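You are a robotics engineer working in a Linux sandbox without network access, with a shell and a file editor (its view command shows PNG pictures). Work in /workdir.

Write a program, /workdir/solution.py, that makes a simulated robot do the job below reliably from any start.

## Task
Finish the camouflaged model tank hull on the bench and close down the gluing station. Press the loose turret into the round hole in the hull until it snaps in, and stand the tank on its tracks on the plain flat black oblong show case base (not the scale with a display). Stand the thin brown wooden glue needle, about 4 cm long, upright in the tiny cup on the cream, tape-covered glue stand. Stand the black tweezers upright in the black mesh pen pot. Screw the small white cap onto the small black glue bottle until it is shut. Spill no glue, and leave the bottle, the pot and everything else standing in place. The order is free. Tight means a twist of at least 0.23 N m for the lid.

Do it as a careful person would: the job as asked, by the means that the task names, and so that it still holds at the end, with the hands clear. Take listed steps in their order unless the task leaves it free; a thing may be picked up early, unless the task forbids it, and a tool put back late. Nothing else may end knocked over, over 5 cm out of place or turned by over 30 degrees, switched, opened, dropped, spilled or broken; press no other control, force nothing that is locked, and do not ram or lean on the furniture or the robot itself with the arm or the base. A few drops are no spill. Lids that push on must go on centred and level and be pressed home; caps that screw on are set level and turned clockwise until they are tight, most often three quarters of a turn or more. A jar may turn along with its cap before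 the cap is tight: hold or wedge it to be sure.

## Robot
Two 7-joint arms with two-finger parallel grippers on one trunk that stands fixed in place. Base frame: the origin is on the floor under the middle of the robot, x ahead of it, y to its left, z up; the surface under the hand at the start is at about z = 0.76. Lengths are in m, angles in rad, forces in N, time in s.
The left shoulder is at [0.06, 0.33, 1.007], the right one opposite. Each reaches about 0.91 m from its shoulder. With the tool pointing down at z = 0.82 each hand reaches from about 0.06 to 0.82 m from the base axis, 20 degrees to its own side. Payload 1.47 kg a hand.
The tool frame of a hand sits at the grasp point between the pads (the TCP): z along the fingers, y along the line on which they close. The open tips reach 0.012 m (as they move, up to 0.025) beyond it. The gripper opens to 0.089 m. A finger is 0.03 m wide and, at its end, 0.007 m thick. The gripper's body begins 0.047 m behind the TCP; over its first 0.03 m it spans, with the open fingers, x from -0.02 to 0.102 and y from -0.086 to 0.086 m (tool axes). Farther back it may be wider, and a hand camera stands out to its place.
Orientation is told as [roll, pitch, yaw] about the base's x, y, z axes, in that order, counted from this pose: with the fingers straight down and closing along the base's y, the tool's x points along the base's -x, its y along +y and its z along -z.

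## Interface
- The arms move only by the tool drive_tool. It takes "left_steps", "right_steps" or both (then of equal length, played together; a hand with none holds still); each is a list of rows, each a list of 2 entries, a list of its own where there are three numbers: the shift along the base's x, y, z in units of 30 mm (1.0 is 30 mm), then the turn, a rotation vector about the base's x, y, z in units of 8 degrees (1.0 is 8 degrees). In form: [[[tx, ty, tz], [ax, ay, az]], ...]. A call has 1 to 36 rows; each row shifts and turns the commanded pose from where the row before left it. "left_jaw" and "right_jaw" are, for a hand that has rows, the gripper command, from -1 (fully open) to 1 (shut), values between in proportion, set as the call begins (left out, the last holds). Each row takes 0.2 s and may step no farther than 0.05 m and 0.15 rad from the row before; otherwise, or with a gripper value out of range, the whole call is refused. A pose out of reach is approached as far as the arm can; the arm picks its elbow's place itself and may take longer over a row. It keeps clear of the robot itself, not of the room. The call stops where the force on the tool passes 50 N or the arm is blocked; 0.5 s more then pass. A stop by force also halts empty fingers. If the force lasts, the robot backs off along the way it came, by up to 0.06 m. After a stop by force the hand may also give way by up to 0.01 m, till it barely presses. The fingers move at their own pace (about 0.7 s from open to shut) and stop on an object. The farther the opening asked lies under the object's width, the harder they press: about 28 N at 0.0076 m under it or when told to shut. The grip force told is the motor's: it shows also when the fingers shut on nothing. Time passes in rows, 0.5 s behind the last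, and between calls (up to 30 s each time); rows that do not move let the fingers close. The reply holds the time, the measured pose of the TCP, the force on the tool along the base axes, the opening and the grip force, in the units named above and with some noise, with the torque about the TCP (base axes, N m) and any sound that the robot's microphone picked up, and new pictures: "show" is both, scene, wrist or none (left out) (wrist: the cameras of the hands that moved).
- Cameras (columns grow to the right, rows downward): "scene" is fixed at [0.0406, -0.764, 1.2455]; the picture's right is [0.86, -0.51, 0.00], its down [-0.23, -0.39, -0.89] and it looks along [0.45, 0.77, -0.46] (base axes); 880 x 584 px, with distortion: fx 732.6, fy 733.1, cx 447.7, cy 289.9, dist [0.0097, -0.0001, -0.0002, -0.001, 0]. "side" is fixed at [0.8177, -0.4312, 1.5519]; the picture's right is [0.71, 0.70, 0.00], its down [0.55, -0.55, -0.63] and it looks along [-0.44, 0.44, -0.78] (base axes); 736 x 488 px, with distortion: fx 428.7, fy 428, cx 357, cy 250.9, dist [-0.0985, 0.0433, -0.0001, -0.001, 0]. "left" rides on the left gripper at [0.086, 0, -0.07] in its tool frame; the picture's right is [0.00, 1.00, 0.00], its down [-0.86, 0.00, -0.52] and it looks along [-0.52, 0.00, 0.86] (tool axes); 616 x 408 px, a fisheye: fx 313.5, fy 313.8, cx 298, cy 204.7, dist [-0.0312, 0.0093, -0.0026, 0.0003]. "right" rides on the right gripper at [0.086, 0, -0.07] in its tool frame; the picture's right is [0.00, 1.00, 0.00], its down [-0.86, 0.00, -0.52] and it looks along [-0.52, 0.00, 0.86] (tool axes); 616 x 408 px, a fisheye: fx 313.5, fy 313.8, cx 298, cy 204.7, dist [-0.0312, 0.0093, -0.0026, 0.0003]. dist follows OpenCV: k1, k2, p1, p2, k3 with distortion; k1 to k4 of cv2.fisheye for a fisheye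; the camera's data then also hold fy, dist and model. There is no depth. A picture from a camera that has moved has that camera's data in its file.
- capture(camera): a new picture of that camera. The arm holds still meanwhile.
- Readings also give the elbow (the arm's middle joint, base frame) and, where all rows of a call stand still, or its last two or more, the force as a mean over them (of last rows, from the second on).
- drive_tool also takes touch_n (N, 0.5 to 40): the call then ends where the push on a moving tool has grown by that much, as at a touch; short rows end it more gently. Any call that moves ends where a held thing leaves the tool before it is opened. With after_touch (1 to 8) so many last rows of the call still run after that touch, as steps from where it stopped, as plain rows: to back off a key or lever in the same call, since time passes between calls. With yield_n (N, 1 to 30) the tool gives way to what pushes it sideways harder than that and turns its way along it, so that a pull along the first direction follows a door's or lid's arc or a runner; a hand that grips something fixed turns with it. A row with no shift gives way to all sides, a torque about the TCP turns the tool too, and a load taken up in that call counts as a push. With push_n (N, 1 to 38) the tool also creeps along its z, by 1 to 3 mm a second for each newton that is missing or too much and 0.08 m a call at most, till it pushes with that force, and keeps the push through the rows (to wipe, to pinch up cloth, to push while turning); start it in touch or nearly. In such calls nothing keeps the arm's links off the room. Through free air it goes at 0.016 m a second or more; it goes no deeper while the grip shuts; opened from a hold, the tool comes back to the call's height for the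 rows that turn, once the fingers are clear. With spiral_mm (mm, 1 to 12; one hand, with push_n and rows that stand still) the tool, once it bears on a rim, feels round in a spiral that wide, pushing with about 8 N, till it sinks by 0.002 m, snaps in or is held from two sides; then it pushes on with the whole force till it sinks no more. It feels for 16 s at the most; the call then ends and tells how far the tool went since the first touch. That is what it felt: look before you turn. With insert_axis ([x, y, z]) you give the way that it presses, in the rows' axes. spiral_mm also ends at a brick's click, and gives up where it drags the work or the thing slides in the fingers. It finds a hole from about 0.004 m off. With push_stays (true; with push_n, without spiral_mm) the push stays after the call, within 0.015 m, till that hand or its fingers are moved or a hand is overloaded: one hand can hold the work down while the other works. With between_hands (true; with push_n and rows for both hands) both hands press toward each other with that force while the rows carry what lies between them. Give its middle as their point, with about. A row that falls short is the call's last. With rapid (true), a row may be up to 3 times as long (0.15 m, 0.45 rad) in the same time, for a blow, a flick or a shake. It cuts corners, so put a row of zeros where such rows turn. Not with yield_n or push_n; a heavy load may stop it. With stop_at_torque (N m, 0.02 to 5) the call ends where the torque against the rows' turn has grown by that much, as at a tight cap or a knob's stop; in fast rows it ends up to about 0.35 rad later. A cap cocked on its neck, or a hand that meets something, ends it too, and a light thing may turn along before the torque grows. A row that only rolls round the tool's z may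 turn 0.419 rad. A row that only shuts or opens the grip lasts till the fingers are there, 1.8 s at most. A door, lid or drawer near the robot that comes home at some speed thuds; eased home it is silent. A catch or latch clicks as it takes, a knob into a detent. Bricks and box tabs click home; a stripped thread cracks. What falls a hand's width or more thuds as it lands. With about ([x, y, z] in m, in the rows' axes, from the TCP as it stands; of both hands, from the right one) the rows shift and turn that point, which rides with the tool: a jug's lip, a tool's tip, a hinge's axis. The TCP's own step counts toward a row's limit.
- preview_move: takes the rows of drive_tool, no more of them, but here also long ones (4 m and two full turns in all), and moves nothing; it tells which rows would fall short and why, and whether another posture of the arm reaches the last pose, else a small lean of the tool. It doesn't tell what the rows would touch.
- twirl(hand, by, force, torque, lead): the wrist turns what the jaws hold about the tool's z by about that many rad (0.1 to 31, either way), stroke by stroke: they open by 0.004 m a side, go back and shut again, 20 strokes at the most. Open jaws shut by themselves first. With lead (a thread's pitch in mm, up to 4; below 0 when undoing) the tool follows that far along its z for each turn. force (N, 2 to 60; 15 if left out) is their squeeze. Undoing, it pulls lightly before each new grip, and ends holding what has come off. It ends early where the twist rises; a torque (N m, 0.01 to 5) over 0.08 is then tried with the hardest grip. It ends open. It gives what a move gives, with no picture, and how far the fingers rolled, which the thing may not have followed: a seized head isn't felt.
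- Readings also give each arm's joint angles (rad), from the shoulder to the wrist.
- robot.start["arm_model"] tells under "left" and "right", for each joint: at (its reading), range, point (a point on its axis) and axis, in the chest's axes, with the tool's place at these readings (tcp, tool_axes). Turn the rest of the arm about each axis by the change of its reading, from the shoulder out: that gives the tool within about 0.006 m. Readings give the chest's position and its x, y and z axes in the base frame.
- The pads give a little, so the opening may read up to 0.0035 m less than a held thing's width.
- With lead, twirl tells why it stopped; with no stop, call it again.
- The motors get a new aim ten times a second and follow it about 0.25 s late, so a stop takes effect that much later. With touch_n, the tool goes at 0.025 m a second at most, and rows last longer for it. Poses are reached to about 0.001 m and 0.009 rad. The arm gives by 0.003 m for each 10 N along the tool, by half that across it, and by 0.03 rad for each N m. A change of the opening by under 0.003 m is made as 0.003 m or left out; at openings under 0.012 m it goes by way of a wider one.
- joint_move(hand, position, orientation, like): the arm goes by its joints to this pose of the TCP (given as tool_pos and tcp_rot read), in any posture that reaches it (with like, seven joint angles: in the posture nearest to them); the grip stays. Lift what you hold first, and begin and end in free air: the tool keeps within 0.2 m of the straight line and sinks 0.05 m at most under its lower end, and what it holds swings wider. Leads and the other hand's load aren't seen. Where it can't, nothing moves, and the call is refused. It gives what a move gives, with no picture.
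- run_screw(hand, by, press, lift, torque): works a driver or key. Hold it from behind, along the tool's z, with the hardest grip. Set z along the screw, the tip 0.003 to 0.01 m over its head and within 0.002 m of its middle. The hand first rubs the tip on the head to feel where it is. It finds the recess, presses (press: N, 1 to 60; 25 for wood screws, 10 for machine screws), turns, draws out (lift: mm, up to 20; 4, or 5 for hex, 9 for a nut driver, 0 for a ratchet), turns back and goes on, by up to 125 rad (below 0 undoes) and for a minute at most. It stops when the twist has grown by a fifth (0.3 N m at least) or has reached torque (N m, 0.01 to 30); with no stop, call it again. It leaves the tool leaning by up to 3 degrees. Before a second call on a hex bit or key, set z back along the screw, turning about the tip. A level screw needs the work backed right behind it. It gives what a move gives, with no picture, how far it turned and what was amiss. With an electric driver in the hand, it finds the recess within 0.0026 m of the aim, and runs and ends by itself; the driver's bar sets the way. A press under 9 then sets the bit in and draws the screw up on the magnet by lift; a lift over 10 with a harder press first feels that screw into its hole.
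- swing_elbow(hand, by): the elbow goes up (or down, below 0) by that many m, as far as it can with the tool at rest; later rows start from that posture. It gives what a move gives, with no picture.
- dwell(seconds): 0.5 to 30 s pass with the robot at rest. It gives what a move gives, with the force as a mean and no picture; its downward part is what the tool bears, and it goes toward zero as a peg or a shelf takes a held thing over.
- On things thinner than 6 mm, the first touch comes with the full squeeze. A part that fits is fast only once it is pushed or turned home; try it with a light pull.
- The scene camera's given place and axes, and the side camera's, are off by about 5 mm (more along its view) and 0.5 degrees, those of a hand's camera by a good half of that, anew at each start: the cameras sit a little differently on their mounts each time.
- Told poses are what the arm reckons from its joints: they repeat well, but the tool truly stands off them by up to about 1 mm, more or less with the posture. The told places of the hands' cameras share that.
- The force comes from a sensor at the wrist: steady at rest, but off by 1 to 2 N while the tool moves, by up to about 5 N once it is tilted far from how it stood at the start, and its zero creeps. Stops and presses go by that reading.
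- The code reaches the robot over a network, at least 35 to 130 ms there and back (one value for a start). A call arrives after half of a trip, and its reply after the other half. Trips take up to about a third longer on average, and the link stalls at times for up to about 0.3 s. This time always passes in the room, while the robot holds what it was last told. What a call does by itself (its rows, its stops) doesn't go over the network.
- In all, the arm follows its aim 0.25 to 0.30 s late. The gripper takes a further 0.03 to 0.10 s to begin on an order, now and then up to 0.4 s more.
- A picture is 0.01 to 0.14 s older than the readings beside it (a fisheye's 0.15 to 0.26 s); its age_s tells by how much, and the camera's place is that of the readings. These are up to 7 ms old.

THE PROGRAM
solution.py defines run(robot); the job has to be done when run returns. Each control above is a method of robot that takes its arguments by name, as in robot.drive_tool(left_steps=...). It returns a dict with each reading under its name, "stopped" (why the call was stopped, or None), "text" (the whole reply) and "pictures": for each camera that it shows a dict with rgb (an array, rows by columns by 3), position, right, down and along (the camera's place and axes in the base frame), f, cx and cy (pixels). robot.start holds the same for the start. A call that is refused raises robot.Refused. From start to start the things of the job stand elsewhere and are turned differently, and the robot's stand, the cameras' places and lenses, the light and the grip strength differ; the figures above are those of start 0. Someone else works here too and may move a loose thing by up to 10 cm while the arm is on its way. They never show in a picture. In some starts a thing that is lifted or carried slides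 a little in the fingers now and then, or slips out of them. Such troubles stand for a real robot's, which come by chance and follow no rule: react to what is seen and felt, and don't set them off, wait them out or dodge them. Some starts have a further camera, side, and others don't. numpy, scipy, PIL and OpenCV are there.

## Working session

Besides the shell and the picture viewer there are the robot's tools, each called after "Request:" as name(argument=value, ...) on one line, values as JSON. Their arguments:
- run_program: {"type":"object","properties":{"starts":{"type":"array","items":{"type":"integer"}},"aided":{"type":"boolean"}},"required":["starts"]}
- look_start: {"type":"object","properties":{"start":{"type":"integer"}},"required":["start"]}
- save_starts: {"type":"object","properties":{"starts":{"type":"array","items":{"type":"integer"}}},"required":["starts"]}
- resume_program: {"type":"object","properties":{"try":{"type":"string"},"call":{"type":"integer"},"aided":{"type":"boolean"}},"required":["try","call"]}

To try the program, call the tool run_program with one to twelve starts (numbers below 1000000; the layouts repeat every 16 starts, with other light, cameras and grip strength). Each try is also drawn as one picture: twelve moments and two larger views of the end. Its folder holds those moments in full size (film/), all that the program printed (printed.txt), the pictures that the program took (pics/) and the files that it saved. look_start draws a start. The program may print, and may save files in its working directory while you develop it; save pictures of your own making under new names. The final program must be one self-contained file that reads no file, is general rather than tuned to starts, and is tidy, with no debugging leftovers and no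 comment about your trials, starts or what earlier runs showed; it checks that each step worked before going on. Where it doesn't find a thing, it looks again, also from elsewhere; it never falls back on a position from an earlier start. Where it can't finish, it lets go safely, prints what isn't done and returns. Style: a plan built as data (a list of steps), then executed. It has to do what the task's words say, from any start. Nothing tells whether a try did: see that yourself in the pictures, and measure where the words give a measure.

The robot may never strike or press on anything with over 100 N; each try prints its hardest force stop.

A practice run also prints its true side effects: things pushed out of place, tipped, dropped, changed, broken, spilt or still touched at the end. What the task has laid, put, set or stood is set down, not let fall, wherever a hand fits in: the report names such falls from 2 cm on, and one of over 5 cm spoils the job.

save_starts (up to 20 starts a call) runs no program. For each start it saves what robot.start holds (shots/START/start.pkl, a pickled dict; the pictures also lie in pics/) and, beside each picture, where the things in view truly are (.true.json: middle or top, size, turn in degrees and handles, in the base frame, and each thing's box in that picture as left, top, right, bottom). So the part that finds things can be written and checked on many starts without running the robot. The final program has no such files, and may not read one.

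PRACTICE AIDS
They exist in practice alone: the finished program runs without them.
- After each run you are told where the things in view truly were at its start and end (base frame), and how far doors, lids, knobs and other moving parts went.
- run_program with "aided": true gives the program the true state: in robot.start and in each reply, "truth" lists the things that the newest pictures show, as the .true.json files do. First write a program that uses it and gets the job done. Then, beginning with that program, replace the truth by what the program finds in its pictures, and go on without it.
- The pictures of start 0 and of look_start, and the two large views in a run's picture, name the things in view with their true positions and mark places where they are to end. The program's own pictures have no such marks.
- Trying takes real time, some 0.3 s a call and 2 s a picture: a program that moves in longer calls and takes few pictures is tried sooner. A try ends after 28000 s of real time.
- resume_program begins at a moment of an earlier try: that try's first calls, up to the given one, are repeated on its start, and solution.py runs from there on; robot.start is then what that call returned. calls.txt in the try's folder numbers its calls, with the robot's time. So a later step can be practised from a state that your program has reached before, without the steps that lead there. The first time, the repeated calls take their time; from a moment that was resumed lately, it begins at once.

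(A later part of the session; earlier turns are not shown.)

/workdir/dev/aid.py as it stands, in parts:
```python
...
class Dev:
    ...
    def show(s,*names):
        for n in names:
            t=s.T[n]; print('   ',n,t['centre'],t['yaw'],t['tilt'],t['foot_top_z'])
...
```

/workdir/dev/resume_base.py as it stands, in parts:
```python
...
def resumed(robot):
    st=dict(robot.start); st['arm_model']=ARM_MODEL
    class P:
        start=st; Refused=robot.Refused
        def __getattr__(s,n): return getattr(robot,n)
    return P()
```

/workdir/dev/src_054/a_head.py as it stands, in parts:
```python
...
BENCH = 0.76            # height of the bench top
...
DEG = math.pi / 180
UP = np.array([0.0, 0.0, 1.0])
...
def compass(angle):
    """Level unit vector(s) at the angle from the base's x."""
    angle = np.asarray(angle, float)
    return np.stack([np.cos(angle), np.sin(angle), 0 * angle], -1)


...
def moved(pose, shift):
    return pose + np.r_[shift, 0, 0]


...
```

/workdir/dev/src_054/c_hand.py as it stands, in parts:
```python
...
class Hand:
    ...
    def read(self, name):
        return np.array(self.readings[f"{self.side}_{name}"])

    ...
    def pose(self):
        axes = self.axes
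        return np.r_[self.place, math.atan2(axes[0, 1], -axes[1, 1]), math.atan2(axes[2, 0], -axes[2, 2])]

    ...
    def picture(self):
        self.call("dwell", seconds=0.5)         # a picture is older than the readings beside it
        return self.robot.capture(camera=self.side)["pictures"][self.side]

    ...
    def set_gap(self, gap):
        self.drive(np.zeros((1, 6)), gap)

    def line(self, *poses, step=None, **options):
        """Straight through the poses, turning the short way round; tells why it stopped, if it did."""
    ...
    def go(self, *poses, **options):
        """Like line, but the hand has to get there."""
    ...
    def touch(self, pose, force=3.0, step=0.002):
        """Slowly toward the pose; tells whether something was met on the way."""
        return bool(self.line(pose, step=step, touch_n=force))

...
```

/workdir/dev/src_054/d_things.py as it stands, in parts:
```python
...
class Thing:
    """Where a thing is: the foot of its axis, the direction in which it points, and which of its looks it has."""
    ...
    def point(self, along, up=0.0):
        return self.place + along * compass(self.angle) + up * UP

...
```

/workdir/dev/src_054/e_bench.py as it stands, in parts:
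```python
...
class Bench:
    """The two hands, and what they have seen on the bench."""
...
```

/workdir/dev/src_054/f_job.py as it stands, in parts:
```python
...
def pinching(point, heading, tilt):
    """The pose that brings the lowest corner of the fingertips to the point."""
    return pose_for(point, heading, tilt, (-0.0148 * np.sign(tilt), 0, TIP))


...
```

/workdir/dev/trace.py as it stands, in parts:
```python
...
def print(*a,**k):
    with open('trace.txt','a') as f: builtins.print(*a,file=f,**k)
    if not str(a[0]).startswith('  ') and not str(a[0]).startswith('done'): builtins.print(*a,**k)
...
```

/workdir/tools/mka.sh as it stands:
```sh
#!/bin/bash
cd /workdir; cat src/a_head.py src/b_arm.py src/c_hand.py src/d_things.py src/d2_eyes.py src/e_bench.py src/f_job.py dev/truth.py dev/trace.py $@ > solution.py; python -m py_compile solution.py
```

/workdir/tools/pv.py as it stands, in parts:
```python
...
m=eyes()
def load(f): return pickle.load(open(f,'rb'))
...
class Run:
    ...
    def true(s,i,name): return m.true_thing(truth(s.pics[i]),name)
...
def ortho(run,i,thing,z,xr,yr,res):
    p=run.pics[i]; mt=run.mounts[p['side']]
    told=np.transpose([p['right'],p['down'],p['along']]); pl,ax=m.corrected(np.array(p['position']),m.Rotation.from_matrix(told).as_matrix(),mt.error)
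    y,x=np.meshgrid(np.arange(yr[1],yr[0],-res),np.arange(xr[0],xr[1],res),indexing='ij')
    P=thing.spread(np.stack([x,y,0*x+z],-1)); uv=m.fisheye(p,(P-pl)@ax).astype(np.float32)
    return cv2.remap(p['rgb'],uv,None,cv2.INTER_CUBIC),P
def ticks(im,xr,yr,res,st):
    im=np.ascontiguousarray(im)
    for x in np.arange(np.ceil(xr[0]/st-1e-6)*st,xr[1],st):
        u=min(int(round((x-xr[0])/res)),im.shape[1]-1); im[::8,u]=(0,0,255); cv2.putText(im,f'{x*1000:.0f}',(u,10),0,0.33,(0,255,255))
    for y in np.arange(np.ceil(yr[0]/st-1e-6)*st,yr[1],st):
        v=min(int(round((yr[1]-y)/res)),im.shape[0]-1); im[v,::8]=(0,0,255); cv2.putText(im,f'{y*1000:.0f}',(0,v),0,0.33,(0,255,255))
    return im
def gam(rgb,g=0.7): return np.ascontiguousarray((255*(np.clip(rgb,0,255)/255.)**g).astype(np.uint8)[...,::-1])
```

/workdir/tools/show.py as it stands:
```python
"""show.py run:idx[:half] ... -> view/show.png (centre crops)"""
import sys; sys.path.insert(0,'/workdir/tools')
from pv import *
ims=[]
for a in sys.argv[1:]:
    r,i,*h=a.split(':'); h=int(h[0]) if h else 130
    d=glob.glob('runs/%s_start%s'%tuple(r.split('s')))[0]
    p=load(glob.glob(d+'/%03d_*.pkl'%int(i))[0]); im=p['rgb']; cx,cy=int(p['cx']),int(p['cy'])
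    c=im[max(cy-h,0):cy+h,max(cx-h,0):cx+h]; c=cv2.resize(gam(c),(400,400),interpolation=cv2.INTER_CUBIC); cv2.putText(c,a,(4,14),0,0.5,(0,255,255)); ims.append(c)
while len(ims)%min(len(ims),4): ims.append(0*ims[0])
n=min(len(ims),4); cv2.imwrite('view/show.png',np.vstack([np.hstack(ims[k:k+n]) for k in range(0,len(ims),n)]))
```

```bash
cd /workdir; export OMP_NUM_THREADS=1; awk '$2>298 && $2<335' runs/054_start48/calls.txt | tr '\n' ';'; echo; grep -h "glue needle: .*-> \[0\.[0-9]*, -*0\.[0-9]*, 0.76" runs/04[2-8]*/trace.txt runs/05[34]*/trace.txt | sed 's/  */ /g' | cut -c1-110; echo; grep "^      \[" runs/04[2-8]*/trace.txt runs/05[34]*/trace.txt | grep -v "needle\|bottle\|lid\|turret\|hull\|tweezers" | cut -c1-150 | head; python - <<'E'
import sys; sys.path.insert(0,'/workdir/tools')
from pv import *
for i in (31,33,34):
    p=load(glob.glob('runs/054_start46/%03d_v.pkl'%i)[0]); print(i,[t['name'] for t in p['state']['truth']])
import json
seen=set()
for f in glob.glob('shots/*/pics/*.true.json'):
    for t in json.load(open(f))['things']:
        if ('chip' in t['name'] or 'needle' in t['name']) and t['name'] not in seen: seen.add(t['name']); print(t)
E
python tools/show.py 054s46:33:60 054s46:31:60 054s45:33:60 048s34:46:60
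```

```text
171 299.4 s drive_tool;172 301.7 s joint_move;173 303.9 s joint_move;174 305.1 s drive_tool;175 306.1 s drive_tool;176 314.0 s drive_tool;177 315.0 s drive_tool;178 316.1 s drive_tool;179 317.6 s drive_tool;180 319.3 s joint_move;181 320.8 s joint_move;182 322.3 s joint_move;183 323.8 s joint_move;184 325.3 s joint_move;185 326.1 s drive_tool;186 327.5 s drive_tool;187 327.9 s preview_move;188 331.9 s drive_tool;189 333.0 s dwell;190 333.1 s capture;191 333.4 s preview_move;
 [23 t=292] glue needle: [0.323, 0.175, 0.762] -90.0 -> [0.433, 0.177, 0.762] -92.0 tilt 90
 [21 t=431] glue needle: [0.273, 0.125, 0.762] -90.0 -> [0.292, 0.058, 0.763] 87.0 tilt 93
 [22 t=439] glue needle: [0.292, 0.058, 0.763] 87.0 -> [0.293, 0.058, 0.762] 97.0 tilt 90
 [39 t=418] glue needle: [0.323, 0.125, 0.762] -90.0 -> [0.464, 0.122, 0.762] 89.0 tilt 90
 [82 t=806] glue needle: [0.464, 0.122, 0.762] 89.0 -> [0.463, 0.128, 0.762] -91.0 tilt 90
 [27 t=294] glue needle: [0.323, 0.125, 0.762] -90.0 -> [0.437, -0.036, 0.762] -99.0 tilt 90
 [18 t=175] glue needle: [0.273, 0.125, 0.762] -90.0 -> [0.259, 0.154, 0.762] -88.0 tilt 90
 [19 t=184] glue needle: [0.259, 0.154, 0.762] -88.0 -> [0.242, 0.182, 0.762] 43.0 tilt 90
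 [31 t=327] glue needle: [0.323, 0.125, 0.762] -90.0 -> [0.494, 0.02, 0.762] -96.0 tilt 90
 [5 t=265] glue needle: [0.273, 0.125, 0.762] -90.0 -> [0.274, 0.117, 0.762] -86.0 tilt 90
 [10 t=350] glue needle: [0.274, 0.117, 0.762] -86.0 -> [0.277, 0.115, 0.762] -86.0 tilt 90
 [23 t=358] glue needle: [0.323, 0.125, 0.762] -90.0 -> [0.352, 0.026, 0.762] 75.0 tilt 90
 [47 t=522] glue needle: [0.352, 0.026, 0.762] 75.0 -> [0.451, 0.146, 0.762] 1.0 tilt 90
 [23 t=344] glue needle: [0.323, 0.125, 0.762] -90.0 -> [0.342, 0.02, 0.762] 79.0 tilt 90
 [35 t=431] glue needle: [0.342, 0.02, 0.762] 79.0 -> [0.322, 0.06, 0.762] 92.0 tilt 90
 [20 t=328] glue needle: [0.323, 0.175, 0.762] -90.0 -> [0.308, 0.104, 0.762] -95.0 tilt 90
 [20 t=326] glue needle: [0.273, 0.175, 0.762] -90.0 -> [0.286, 0.092, 0.762] 65.0 tilt 90
 [34 t=452] glue needle: [0.286, 0.092, 0.762] 65.0 -> [0.307, 0.17, 0.762] -26.0 tilt 90
 [20 t=325] glue needle: [0.273, 0.175, 0.762] -90.0 -> [0.285, 0.085, 0.762] 73.0 tilt 90

31 ['model tank hull', 'case', 'glue needle', 'glue cup', 'black tweezers', 'pen pot', 'lens glue bottle', 'taped glue stand', 'model stowage box', 'rolled tape scrap', 'model road wheel', 'foil snippet', 'model hatch', 'model hatch', 'foil snippet', 'show case']
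33 ['model tank hull', 'case', 'glue needle', 'glue cup', 'black tweezers', 'pen pot', 'lens glue bottle', 'taped glue stand', 'rolled tape scrap', 'show case', 'model road wheel', 'model hatch', 'model stowage box', 'model hatch', 'model stowage box', 'model hatch']
34 ['model tank hull', 'case', 'glue needle', 'glue cup', 'black tweezers', 'pen pot', 'lens glue bottle', 'taped glue stand', 'rolled tape scrap', 'model hatch', 'model stowage box', 'model hatch', 'model hatch', 'model hatch', 'model hatch', 'model road wheel']
{'name': 'glue needle', 'centre': [0.273, 0.125, 0.762], 'size': [0.004, 0.003, 0.035], 'yaw': -90.0, 'tilt': 90, 'foot_top_z': [0.76, 0.763], 'box': [276, 266, 295, 268]}
```

View /workdir/view/show.png

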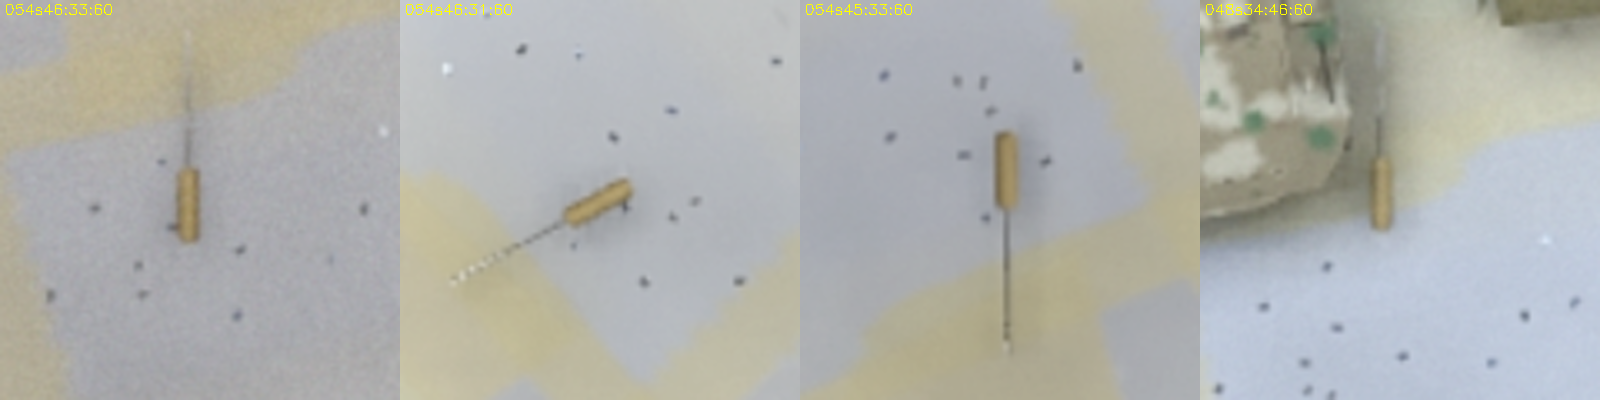

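```bash
cd /workdir; export OMP_NUM_THREADS=1; cat > /tmp/t3.py <<'E'
import sys; sys.path.insert(0,'/workdir/tools')
from pv import *
rows=[]
for path,idx,t in (('runs/054_start46',(33,31,34),m.Thing(np.array([0.2745,0.0883,0.76]),-18*m.DEG)),('runs/054_start45',(33,34,37),m.Thing(np.array([0.2748,0.0973,0.76]),-27*m.DEG))):
    r=Run(path); xr,yr,res=(-0.025,0.025),(-0.02,0.02),0.0001
    rows.append(np.hstack([ticks(gam(ortho(r,i,t,0.0005,xr,yr,res)[0],1.0),xr,yr,res,0.01) for i in idx]))
cv2.imwrite('view/show.png',np.vstack(rows))
E
python /tmp/t3.py; grep -n "capture" runs/054_start46/calls.txt | sed -n '33,35p'; grep -n "capture" runs/054_start45/calls.txt | sed -n '33,35p'
```

```text
245:245 399.6 s capture
249:249 403.8 s capture
264:264 428.5 s capture
246:246 394.9 s capture
255:255 422.2 s capture
270:270 452.6 s capture
```

View /workdir/view/show.png

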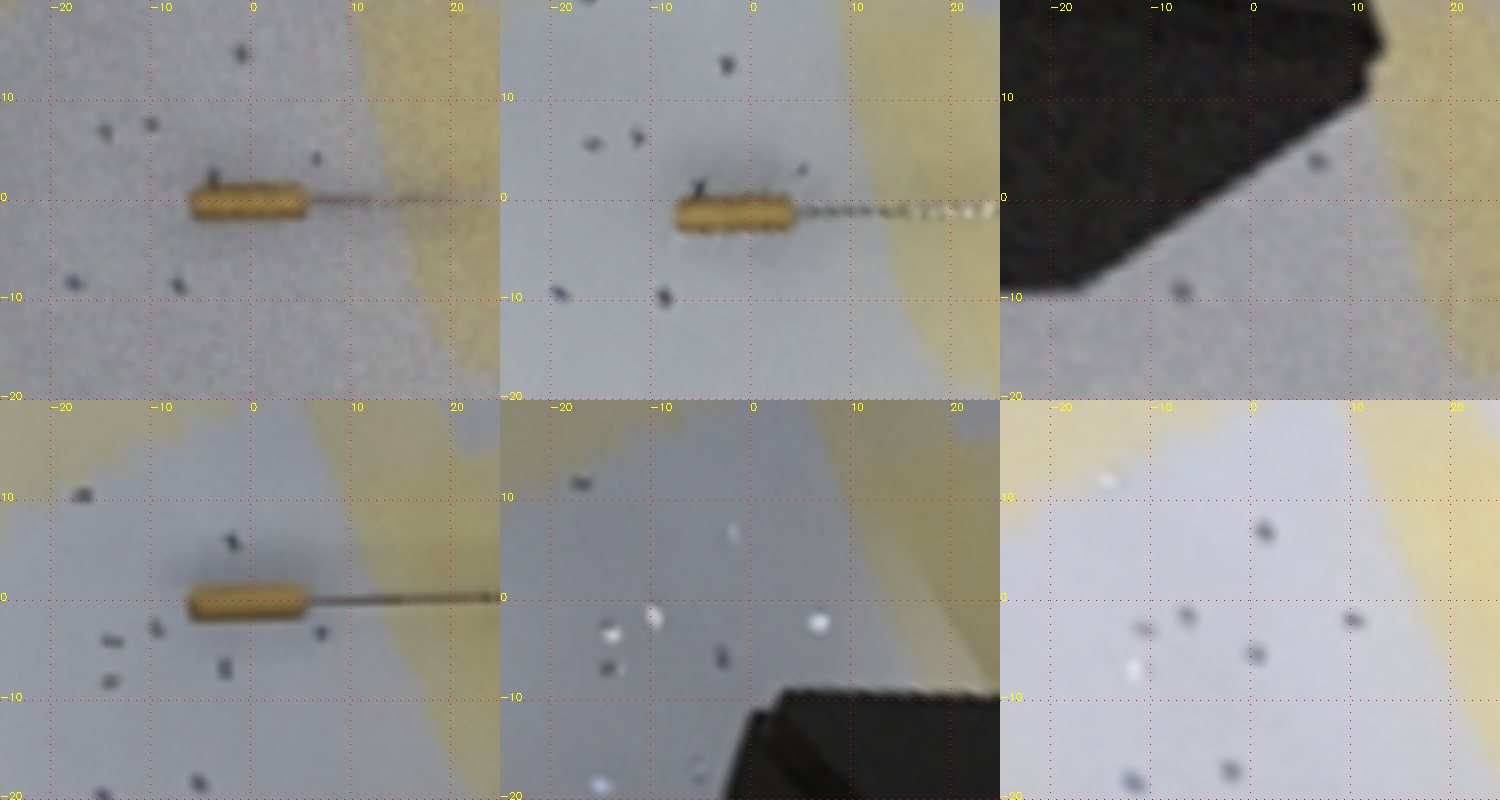

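```bash
cd /workdir; cat > dev/e25.py <<'E'

ALONG,GAP,BITE=0.0008,0.0135,0.003
def run(robot):
    bench=Bench(resumed(robot)); hand=bench.hands[1]; look=hand.pose
    needle=Thing(np.array([0.2745,0.0883,BENCH]),-18*DEG); pose=pinching(needle.point(ALONG),needle.angle,63*DEG)
    hand.picture()
    hand.set_gap(GAP); hand.go(moved(pose,UP*0.035)); hand.touch(moved(pose,-UP*0.004),2.5)
    print('TOUCH',np.round(hand.place-pose[:3],4),hand.read('wrist_force'))
    hand.line(moved(hand.pose,-UP*BITE)); print('BITE',np.round(hand.place-pose[:3],4),hand.read('wrist_force'))
    hand.set_gap(0); print('SHUT',hand.gap,np.round(hand.place-pose[:3],4),hand.read('wrist_force'))
    hand.go(moved(pose,UP*0.035),moved(look,-0.03*compass(needle.angle))); hand.picture(); print('GAP',hand.gap)
E
tools/mka.sh dev/resume_base.py dev/e25.py
```

```text
(no output)
```

Request:
resume_program(try="runs/054_start46", call=249)

```text
start 46: the program ran to its end; ended at 418 s after 10 calls; force stops 0; side effects: chip tipped; glue needle is still touched; picture: runs/055_start46/film.png
truly, at the start (base frame, m): model tank hull middle [0.43, 0.169, 0.771], turned 161.0 degrees; case top [0.256, 0.253, 0.773], turned -64.0 degrees; glue needle middle [0.273, 0.175, 0.762], turned -90.0 degrees; glue cup top [0.331, 0.009, 0.779], turned -90.0 degrees; black tweezers middle [0.201, -0.209, 0.764], turned -85.0 degrees; pen pot top [0.583, -0.211, 0.764], turned 180.0 degrees; lens glue bottle middle [0.413, -0.244, 0.796], turned 124.0 degrees; curing box power switch middle [0.495, -0.315, 0.866], turned to 8.0 degrees (shut 8.0, open -8.0); lid middle [0.48, -0.17, 0.768], turned -90.0 degrees; model stowage box middle [0.405, 0.08, 0.761], turned 20.0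 degrees; used foil sheet middle [0.36, -0.162, 0.76], its own corners [[0.309, -0.143, 0.76], [0.323, -0.201, 0.76], [0.41, -0.181, 0.76], [0.397, -0.122, 0.76]], 100% lying open; pen pot middle [0.583, -0.211, 0.809], turned 180.0 degrees; curing box start button middle [0.495, -0.44, 0.867], slid to -0.0 (shut 0.0, open 0.004); foil snippet middle [0.416, 0.058, 0.76], its own corners [[0.408, 0.067, 0.76], [0.406, 0.051, 0.76], [0.424, 0.049, 0.76], [0.426, 0.065, 0.76]], 100% lying open; foil offcut middle [0.458, 0.051, 0.76], its own corners [[0.43, 0.091, 0.76], [0.439, 0.007, 0.76], [0.483, 0.011, 0.76], [0.485, 0.097, 0.76]], 100% lying open; curing box middle [0.55, -0.38, 0.812], turned -90.0 degrees
truly, at the end (base frame, m): model tank hull middle [0.43, 0.169, 0.771], turned 161.0 degrees; case top [0.256, 0.253, 0.773], turned -64.0 degrees; glue needle middle [0.217, 0.105, 0.793], turned -8.0 degrees; glue cup top [0.331, 0.009, 0.779], turned -90.0 degrees; black tweezers middle [0.598, -0.234, 0.832], turned 121.0 degrees; pen pot top [0.584, -0.212, 0.764], turned 179.0 degrees; lens glue bottle middle [0.416, -0.243, 0.796], turned 117.0 degrees; taped glue stand middle [0.327, 0.011, 0.779], turned -97.0 degrees; show case middle [0.256, 0.253, 0.767], turned -64.0 degrees; rolled tape scrap middle [0.362, 0.016, 0.762], turned 7.0 degrees; model road wheel middle [0.376, 0.023, 0.762], turned -69.0 degrees; model hatch middle [0.365, -0.007, 0.765], turned -40.0 degrees; model stowage box middle [0.405, 0.08, 0.761], turned 20.0 degrees; model hatch middle [0.377, -0.001, 0.765], turned 40.0 degrees; model stowage box middle [0.365, -0.019, 0.766], turned -61.0 degrees; model hatch middle [0.374, -0.011, 0.765], turned 7.0 degrees
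truly, parts that move: curing box power switch turns from 8 (shut) to -8 (open) degrees: 8 at the start, 8 to 8 on the way, 8 at the end; curing box start button slides from 0 (shut) to 4 (open) mm: -0 at the start, -0 to -0 on the way, -0 at the end; zero button slides from 0 (shut) to 4 (open) mm: -0 at the start, -0 to -0 on the way, -0 at the end; count button slides from 0 (shut) to 5 (open) mm: -0 at the start, -0 to -0 on the way, -0 at the end; curing box drawer slides from 0 (shut) to 150 (open) mm: 0 at the start, 0 to 0 on the way, 0 at the end; fume fan switch turns from 8 (shut) to -8 (open) degrees: 8 at the start, 8 to 8 on the way, 8 at the end; black tweezers leaf turns from 0 (shut) to 2 (open) degrees: -0 at the start, -0 to 0.8 on the way, -0 at the end; fan rotor turns from 0 (shut) to 360 (open) degrees: 0 at the start, 0 to 0 on the way, 0 at the end
TOUCH [0.0007 0.0003 0.0003] [-0.6 -0.3  1.1]
BITE [0.0008 0.0006 0.0002] [-1.5 -1.4  8. ]
SHUT 0.0036 [ 0.0011  0.0003 -0.    ] [-0.4 -1.   7.4]
GAP 0.0036
```

```bash
cd /workdir && ls && ls src dev tools && wc -l src/* && cat src/a_head.py src/b_arm.py
```

```text
__pycache__
dev
pics
runs
shots
solution.py
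src
start0
tools
view
dev:
aid.py
arm.py
base.py
baseline1.txt
cam.py
drops.py
e1.py
e10.py
e11.py
e12.py
e13.py
e14.py
e15.py
e16.py
e17.py
e18.py
e19.py
e2.py
e20.py
e21.py
e22.py
e23.py
e24.py
e25.py
e3.py
e4.py
e5.py
e6.py
e7.py
e8.py
e9.py
eyes_aided.py
kin.py
last_mka.txt
old_c_hand.py
p.py
resume_base.py
src_054
trace.py
truth.py
why.py

src:
a_head.py
b_arm.py
c_hand.py
d2_eyes.py
d_things.py
e_bench.py
f_job.py

tools:
at.py
ba.py
cands.py
chan.py
crops.py
cues.py
dbg.py
ed.py
evc.py
evf.py
evs.py
fake.py
fake2.py
fakeall.sh
fk0.py
grip.py
lib.py
mk.sh
mka.sh
mkf.sh
mont.py
moved.py
pecks.py
pk.py
pv.py
show.py
stack.sh
summ.py
tankev.py
tankset.py
tr.sh
zoom.py
  121 src/a_head.py
  172 src/b_arm.py
  344 src/c_hand.py
  369 src/d2_eyes.py
   59 src/d_things.py
  175 src/e_bench.py
  495 src/f_job.py
 1735 total
"""Finish the model tank and close down the gluing station.

A tool pose is the array (x, y, z, heading, tilt).  The jaws always close along a level line.  The
heading is the compass direction of the hand's camera side; the tilt is 0 with the fingers straight
down and grows as the camera side rises.  Lengths are in m, angles in rad.
"""
import math
import warnings
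from contextlib import suppress
from dataclasses import dataclass, replace
from functools import lru_cache

import cv2
import numpy as np
from scipy import ndimage
from scipy.optimize import least_squares
from scipy.spatial.transform import Rotation

BENCH = 0.76            # height of the bench top
CLUTTER = 0.779         # only the fingers go below this height
AIRY = 1.0              # height at which an arm may change its posture
WIDE_OPEN = 0.0888
DEG = math.pi / 180
UP = np.array([0.0, 0.0, 1.0])


class Setback(Exception):
    """A step did not work; the message says how that showed."""


class Slip(Setback):
    """A thing has left the fingers."""


class OutOfReach(Setback):
    """There is no way to a place."""


class Missing(Setback):
    """The things with these names could not be found."""

    def __str__(self):
        return "nowhere to be seen: " + ", ".join(self.args)


# ------------------------------------------------------------------------------------- geometry

def norm(v, **kw):
    return np.linalg.norm(v, axis=-1, **kw)


def wrap(angle):
    return (angle + math.pi) % math.tau - math.pi


def compass(angle):
    """Level unit vector(s) at the angle from the base's x."""
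    angle = np.asarray(angle, float)
    return np.stack([np.cos(angle), np.sin(angle), 0 * angle], -1)


def bearing(v):
    return math.atan2(v[1], v[0])


def circle(count):
    return np.arange(count) * math.tau / count


def level(p, z):
    return np.array([p[0], p[1], z])


def turn(axis, angle):
    """Rotation matrices about the coordinate axis with this index."""
    angle = np.asarray(angle, float)
    i, j = (axis + 1) % 3, (axis + 2) % 3
    m = np.zeros(angle.shape + (3, 3))
    m[..., axis, axis] = 1
    m[..., i, i] = m[..., j, j] = np.cos(angle)
    m[..., j, i] = np.sin(angle)
    m[..., i, j] = -m[..., j, i]
    return m


def tool_axes(pose):
    return turn(2, pose[..., 3]) @ turn(1, -pose[..., 4]) * [1, -1, -1]


def pose_for(point, heading, tilt=0.0, spot=(0.0, 0.0, 0.0)):
    """The pose that brings a spot, given in tool axes, to the point."""
    pose = np.array([*point, heading, tilt], float)
    pose[:3] -= tool_axes(pose) @ spot
    return pose


def moved(pose, shift):
    return pose + np.r_[shift, 0, 0]


def raised(pose, height):
    return moved(pose, UP * max(height - pose[2], 0))


def between(keys, count):
    """The keys (next to last axis) joined by straight lines of so many steps each."""
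    keys = np.asarray(keys, float)
    share = np.arange(1, count + 1)[:, None] / count
    legs = keys[..., :-1, None, :] + share * np.diff(keys, axis=-2)[..., None, :]
    return np.concatenate([keys[..., :1, :], legs.reshape(*keys.shape[:-2], -1, keys.shape[-1])], -2)


def oblong(length, width, start=None):
    """Corners of a rectangle along x, centred unless its start is given."""
    x = -length / 2 if start is None else start
    return np.array([[x, -width / 2], [x + length, -width / 2], [x + length, width / 2], [x, width / 2]])


def disc(radius, count=24):
    return radius * compass(circle(count))[:, :2]


# ------------------------------------------------------------------------------ arms and the room

FINGERS, BODY, LINKS = slice(0, 46), slice(46, 66), slice(66, 74)     # the balls round a whole arm


def tip_reach(gap):
    """How far the fingertips stand out beyond the TCP at this opening."""
    return float(np.interp(gap, [0, 0.011, 0.022, 0.045, 0.067, WIDE_OPEN],
                           [0.0244, 0.025, 0.0253, 0.0236, 0.0195, 0.0124]))


def hand_balls(gap):
    """Balls (x, y, z, radius; tool axes) that cover the fingers, and those of the rest of the hand."""
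    tip, y = tip_reach(gap), gap / 2
    fingers = [(x, y + 0.0035, tip - back, 0.0035)
               for x in (-0.012, -0.004, 0.004, 0.012) for back in (0.0035, 0.013, 0.025, 0.037)]
    fingers += [(x, y + 0.008, tip - back, 0.005) for x in (-0.004, 0.004) for back in (0.012, 0.024, 0.036)]
    fingers += [(0, y + 0.014, tip - 0.05, 0.012)]
    body = [(0, 0.04 + 0.41 * gap, -0.04 - 0.3 * gap, 0.013), (0, 0.02 + 0.25 * gap, -0.045, 0.014),
            (0, 0.032, -0.067, 0.023), (0, 0.011, -0.067, 0.023), (0, 0.024, -0.1, 0.03), (0, 0.014, -0.135, 0.039)]
    fingers, body = (np.vstack([part, np.multiply(part, [1, -1, 1, 1])]) for part in (fingers, body))
    middle = [(-0.037, 0, -0.099, 0.022), (-0.036, 0, -0.112, 0.021), (-0.015, 0, -0.08, 0.022), (0.09, 0, -0.08, 0.019),
              (0.07, 0, -0.097, 0.01), (0.05, 0, -0.111, 0.01), (0, 0, -0.18, 0.05), (0, 0, -0.23, 0.05)]
    return fingers, np.vstack([body, middle])


def carried(balls, place, axes):
    """Tool-frame balls in the base frame, for any array of tool places and axes."""
    centres = place[..., None, :] + balls[:, :3] @ np.swapaxes(axes, -1, -2)
    return np.concatenate([centres, np.broadcast_to(balls[:, 3:], centres.shape[:-1] + (1,))], -1)


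def ball_gap(a, b):
    """Least distance between two sets of balls (next to last axis)."""
    a, b = a.astype(np.float32), b.astype(np.float32)
    apart = a[..., :3] @ np.swapaxes(-2 * b[..., :3], -1, -2)
    apart += (a[..., :3] ** 2).sum(-1)[..., :, None]
    apart += (b[..., :3] ** 2).sum(-1)[..., None, :] + 1e-6
    np.sqrt(apart, out=apart)
    apart -= a[..., :, None, 3]
    apart -= b[..., None, :, 3]
    return apart.reshape(*apart.shape[:-2], apart.shape[-2] * apart.shape[-1]).min(-1)


class Chain:
    """Kinematics of one arm; every method takes whole arrays of postures."""

    UPPER = np.array([0.0525, 0, 0.293])
    FORE = np.array([-0.0775, 0, 0.3425])
    HAND = np.array([-0.076, 0, 0.2468])
    FLIP = np.diag([-1.0, -1.0, 1.0])

    def __init__(self, model, chest):
        self.shoulder = np.add(model["point"][0], chest)
        self.limits = np.array(model["range"])
        self.limits[3, 0] = 0.48                # the arm is stretched straight at 0.4
        self.sign = np.ones(7)
        self.sign[::2] = np.sign(model["axis"][0][2])

    def forward(self, q):
        """Place and axes of the tool, the elbow, the wrist, and the axes of the seven links."""
        links, axes = [], np.eye(3)
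        for joint in range(7):
            axes = axes @ turn(2 - joint % 2, q[..., joint] * self.sign[joint])
            links.append(axes)
        elbow = self.shoulder + links[2] @ self.UPPER
        wrist = elbow + links[3] @ self.FORE
        return wrist + links[5] @ self.HAND, axes @ self.FLIP, elbow, wrist, links

    def postures(self, pose):
        """All postures that reach the pose, on a grid of angles of the last joint."""
        q7 = np.linspace(*self.limits[6], 240)
        r6 = tool_axes(pose) @ self.FLIP @ turn(2, -q7)
        span = pose[:3] - r6 @ self.HAND - self.shoulder
        length = norm(span, keepdims=True)
        a, b = norm(self.UPPER), norm(self.FORE)
        found = []
        with np.errstate(invalid="ignore", divide="ignore"):
            q4 = (np.arccos((length[:, 0] ** 2 - a * a - b * b) / (2 * a * b))
                  + math.atan2(*self.UPPER[::2]) - math.atan2(*self.FORE[::2]))
            bend = turn(1, q4)
            u, u3 = span / length, (self.UPPER + bend @ self.FORE) / length
            v3 = np.cross([0, 1, 0], u3)
            along = (u * r6[:, :, 1]).sum(1, keepdims=True)
            across = r6[:, :, 1] - along * u
            size = norm(across, keepdims=True)
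            cos = -((bend[:, :, 2] * u3).sum(1) / (bend[:, :, 2] * v3).sum(1))[:, None] * along / size
            for side in (1, -1):
                v = (cos * across + side * np.sqrt(1 - cos ** 2) * np.cross(u, across)) / size
                r3 = np.stack([u, v, np.cross(u, v)], 2) @ np.stack([u3, v3, np.cross(u3, v3)], 1)
                rest = np.swapaxes(r3 @ bend, 1, 2) @ r6
                q5, q6 = np.arctan2(-rest[:, 0, 1], rest[:, 1, 1]), np.arctan2(-rest[:, 2, 0], rest[:, 2, 2])
                for k in (1, -1):
                    found.append(np.c_[np.arctan2(k * r3[:, 1, 2], k * r3[:, 0, 2]), k * np.arccos(r3[:, 2, 2]),
                                       np.arctan2(k * r3[:, 2, 1], -k * r3[:, 2, 0]), q4, q5, q6, q7])
            q = np.vstack(found) * self.sign
            return q[self.leeway(q).min(1) > 0.15]

    def good_postures(self, pose, count):
        """The most relaxed postures at the pose, unlike each other."""
        q, chosen = self.postures(pose), []
        q = q[np.argsort(self.strain(q))]
        while len(q) and len(chosen) < count:
            chosen.append(q[0])
            q = q[norm(q - q[0]) > 1.0]
        return chosen

    def leeway(self, q):
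        return np.minimum(q - self.limits[:, 0], self.limits[:, 1] - q)

    def strain(self, q):
        """How awkward a posture is: joints near their limits, a low elbow, twisted arms."""
        low_elbow = self.shoulder[2] + 0.3 - self.forward(q)[2][..., 2]
        return (12 * (np.clip(0.45 - self.leeway(q), 0, None) ** 2).sum(-1) + 2 * low_elbow
                + 0.05 * q[..., 2] ** 2 + 0.02 * q[..., 4] ** 2)

    def follow(self, q, path):
        """The postures through which the robot's least-motion control takes q along the paths."""
        goal_axes, trail, miss = tool_axes(path), [], 0
        for step in range(path.shape[-2]):
            for _ in range(2):
                place, axes, elbow, wrist, links = self.forward(q)
                pivots = np.stack([self.shoulder + 0 * place] * 3 + [elbow, wrist, wrist, place], -2)
                spins = np.stack([link[..., 2 - j % 2] for j, link in enumerate(links)], -2) * self.sign[:, None]
                rates = np.concatenate([np.cross(spins, place[..., None, :] - pivots), spins], -1)
                twist = np.cross(axes, goal_axes[..., step, :, :], axis=-2).sum(-1) / 2
                error = np.concatenate([path[..., step, :3] - place, twist], -1)
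                square = np.swapaxes(rates, -1, -2) @ rates + 1e-5 * np.eye(6)
                q = q + (rates @ np.linalg.solve(square, error[..., None]))[..., 0]
            trail.append(q)
            miss = np.maximum(miss, norm(error[..., :3]))
        return np.stack(trail, -2), miss

    def link_balls(self, q):
        """Balls round the upper arm (three), the forearm (three) and the wrist (two)."""
        _, _, elbow, wrist, links = self.forward(q)
        knee = elbow + links[3][..., 0] * self.FORE[0]
        centres = [self.shoulder + 0 * elbow, (self.shoulder + elbow) / 2, elbow, 0.8 * knee + 0.2 * wrist,
                   0.55 * knee + 0.45 * wrist, 0.25 * knee + 0.75 * wrist, wrist, wrist + links[5][..., 0] * self.HAND[0]]
        radii = np.broadcast_to([0.075, 0.075, 0.075, 0.06, 0.055, 0.055, 0.06, 0.05], elbow.shape[:-1] + (8,))
        return np.concatenate([np.stack(centres, -2), radii[..., None]], -1)


class Room:
    """What stands on the bench, as outlines with heights, for measuring clearances."""

    CELL, CORNER, CELLS = 0.002, np.array([-0.1, -0.9]), (600, 900)

    def __init__(self, blocks):
        cells = {}
        for outline, top in blocks:
            corners = np.round((outline - self.CORNER)[:, ::-1] / self.CELL).astype(np.int32)
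            cells.setdefault(top, []).append(corners.tobytes())
        self.layers = [(np.float32(top), self.distances(*outlines)) for top, outlines in cells.items()]

    @staticmethod
    @lru_cache(32)
    def distances(*outlines):
        """For each cell, the square of the level distance to the nearest of the outlines."""
        free = np.ones(Room.CELLS, np.uint8)
        for outline in outlines:
            cv2.fillPoly(free, [np.frombuffer(outline, np.int32).reshape(-1, 2)], 0)
        return (cv2.distanceTransform(free, cv2.DIST_L2, 5).ravel() * np.float32(Room.CELL)) ** 2

    def clearance(self, balls, floor=-1.0):
        cell = np.clip(np.round((balls[..., :2] - self.CORNER) / self.CELL).astype(int), 0, np.subtract(self.CELLS, 1))
        cell, z = cell[..., 0] * self.CELLS[1] + cell[..., 1], balls[..., 2].astype(np.float32)
        square = np.full_like(z, np.inf)
        for top, aside in self.layers:
            np.minimum(square, aside[cell] + np.maximum(z - top, 0) ** 2, out=square)
        return (np.minimum(np.sqrt(square), z - floor) - balls[..., 3]).min(-1)
```

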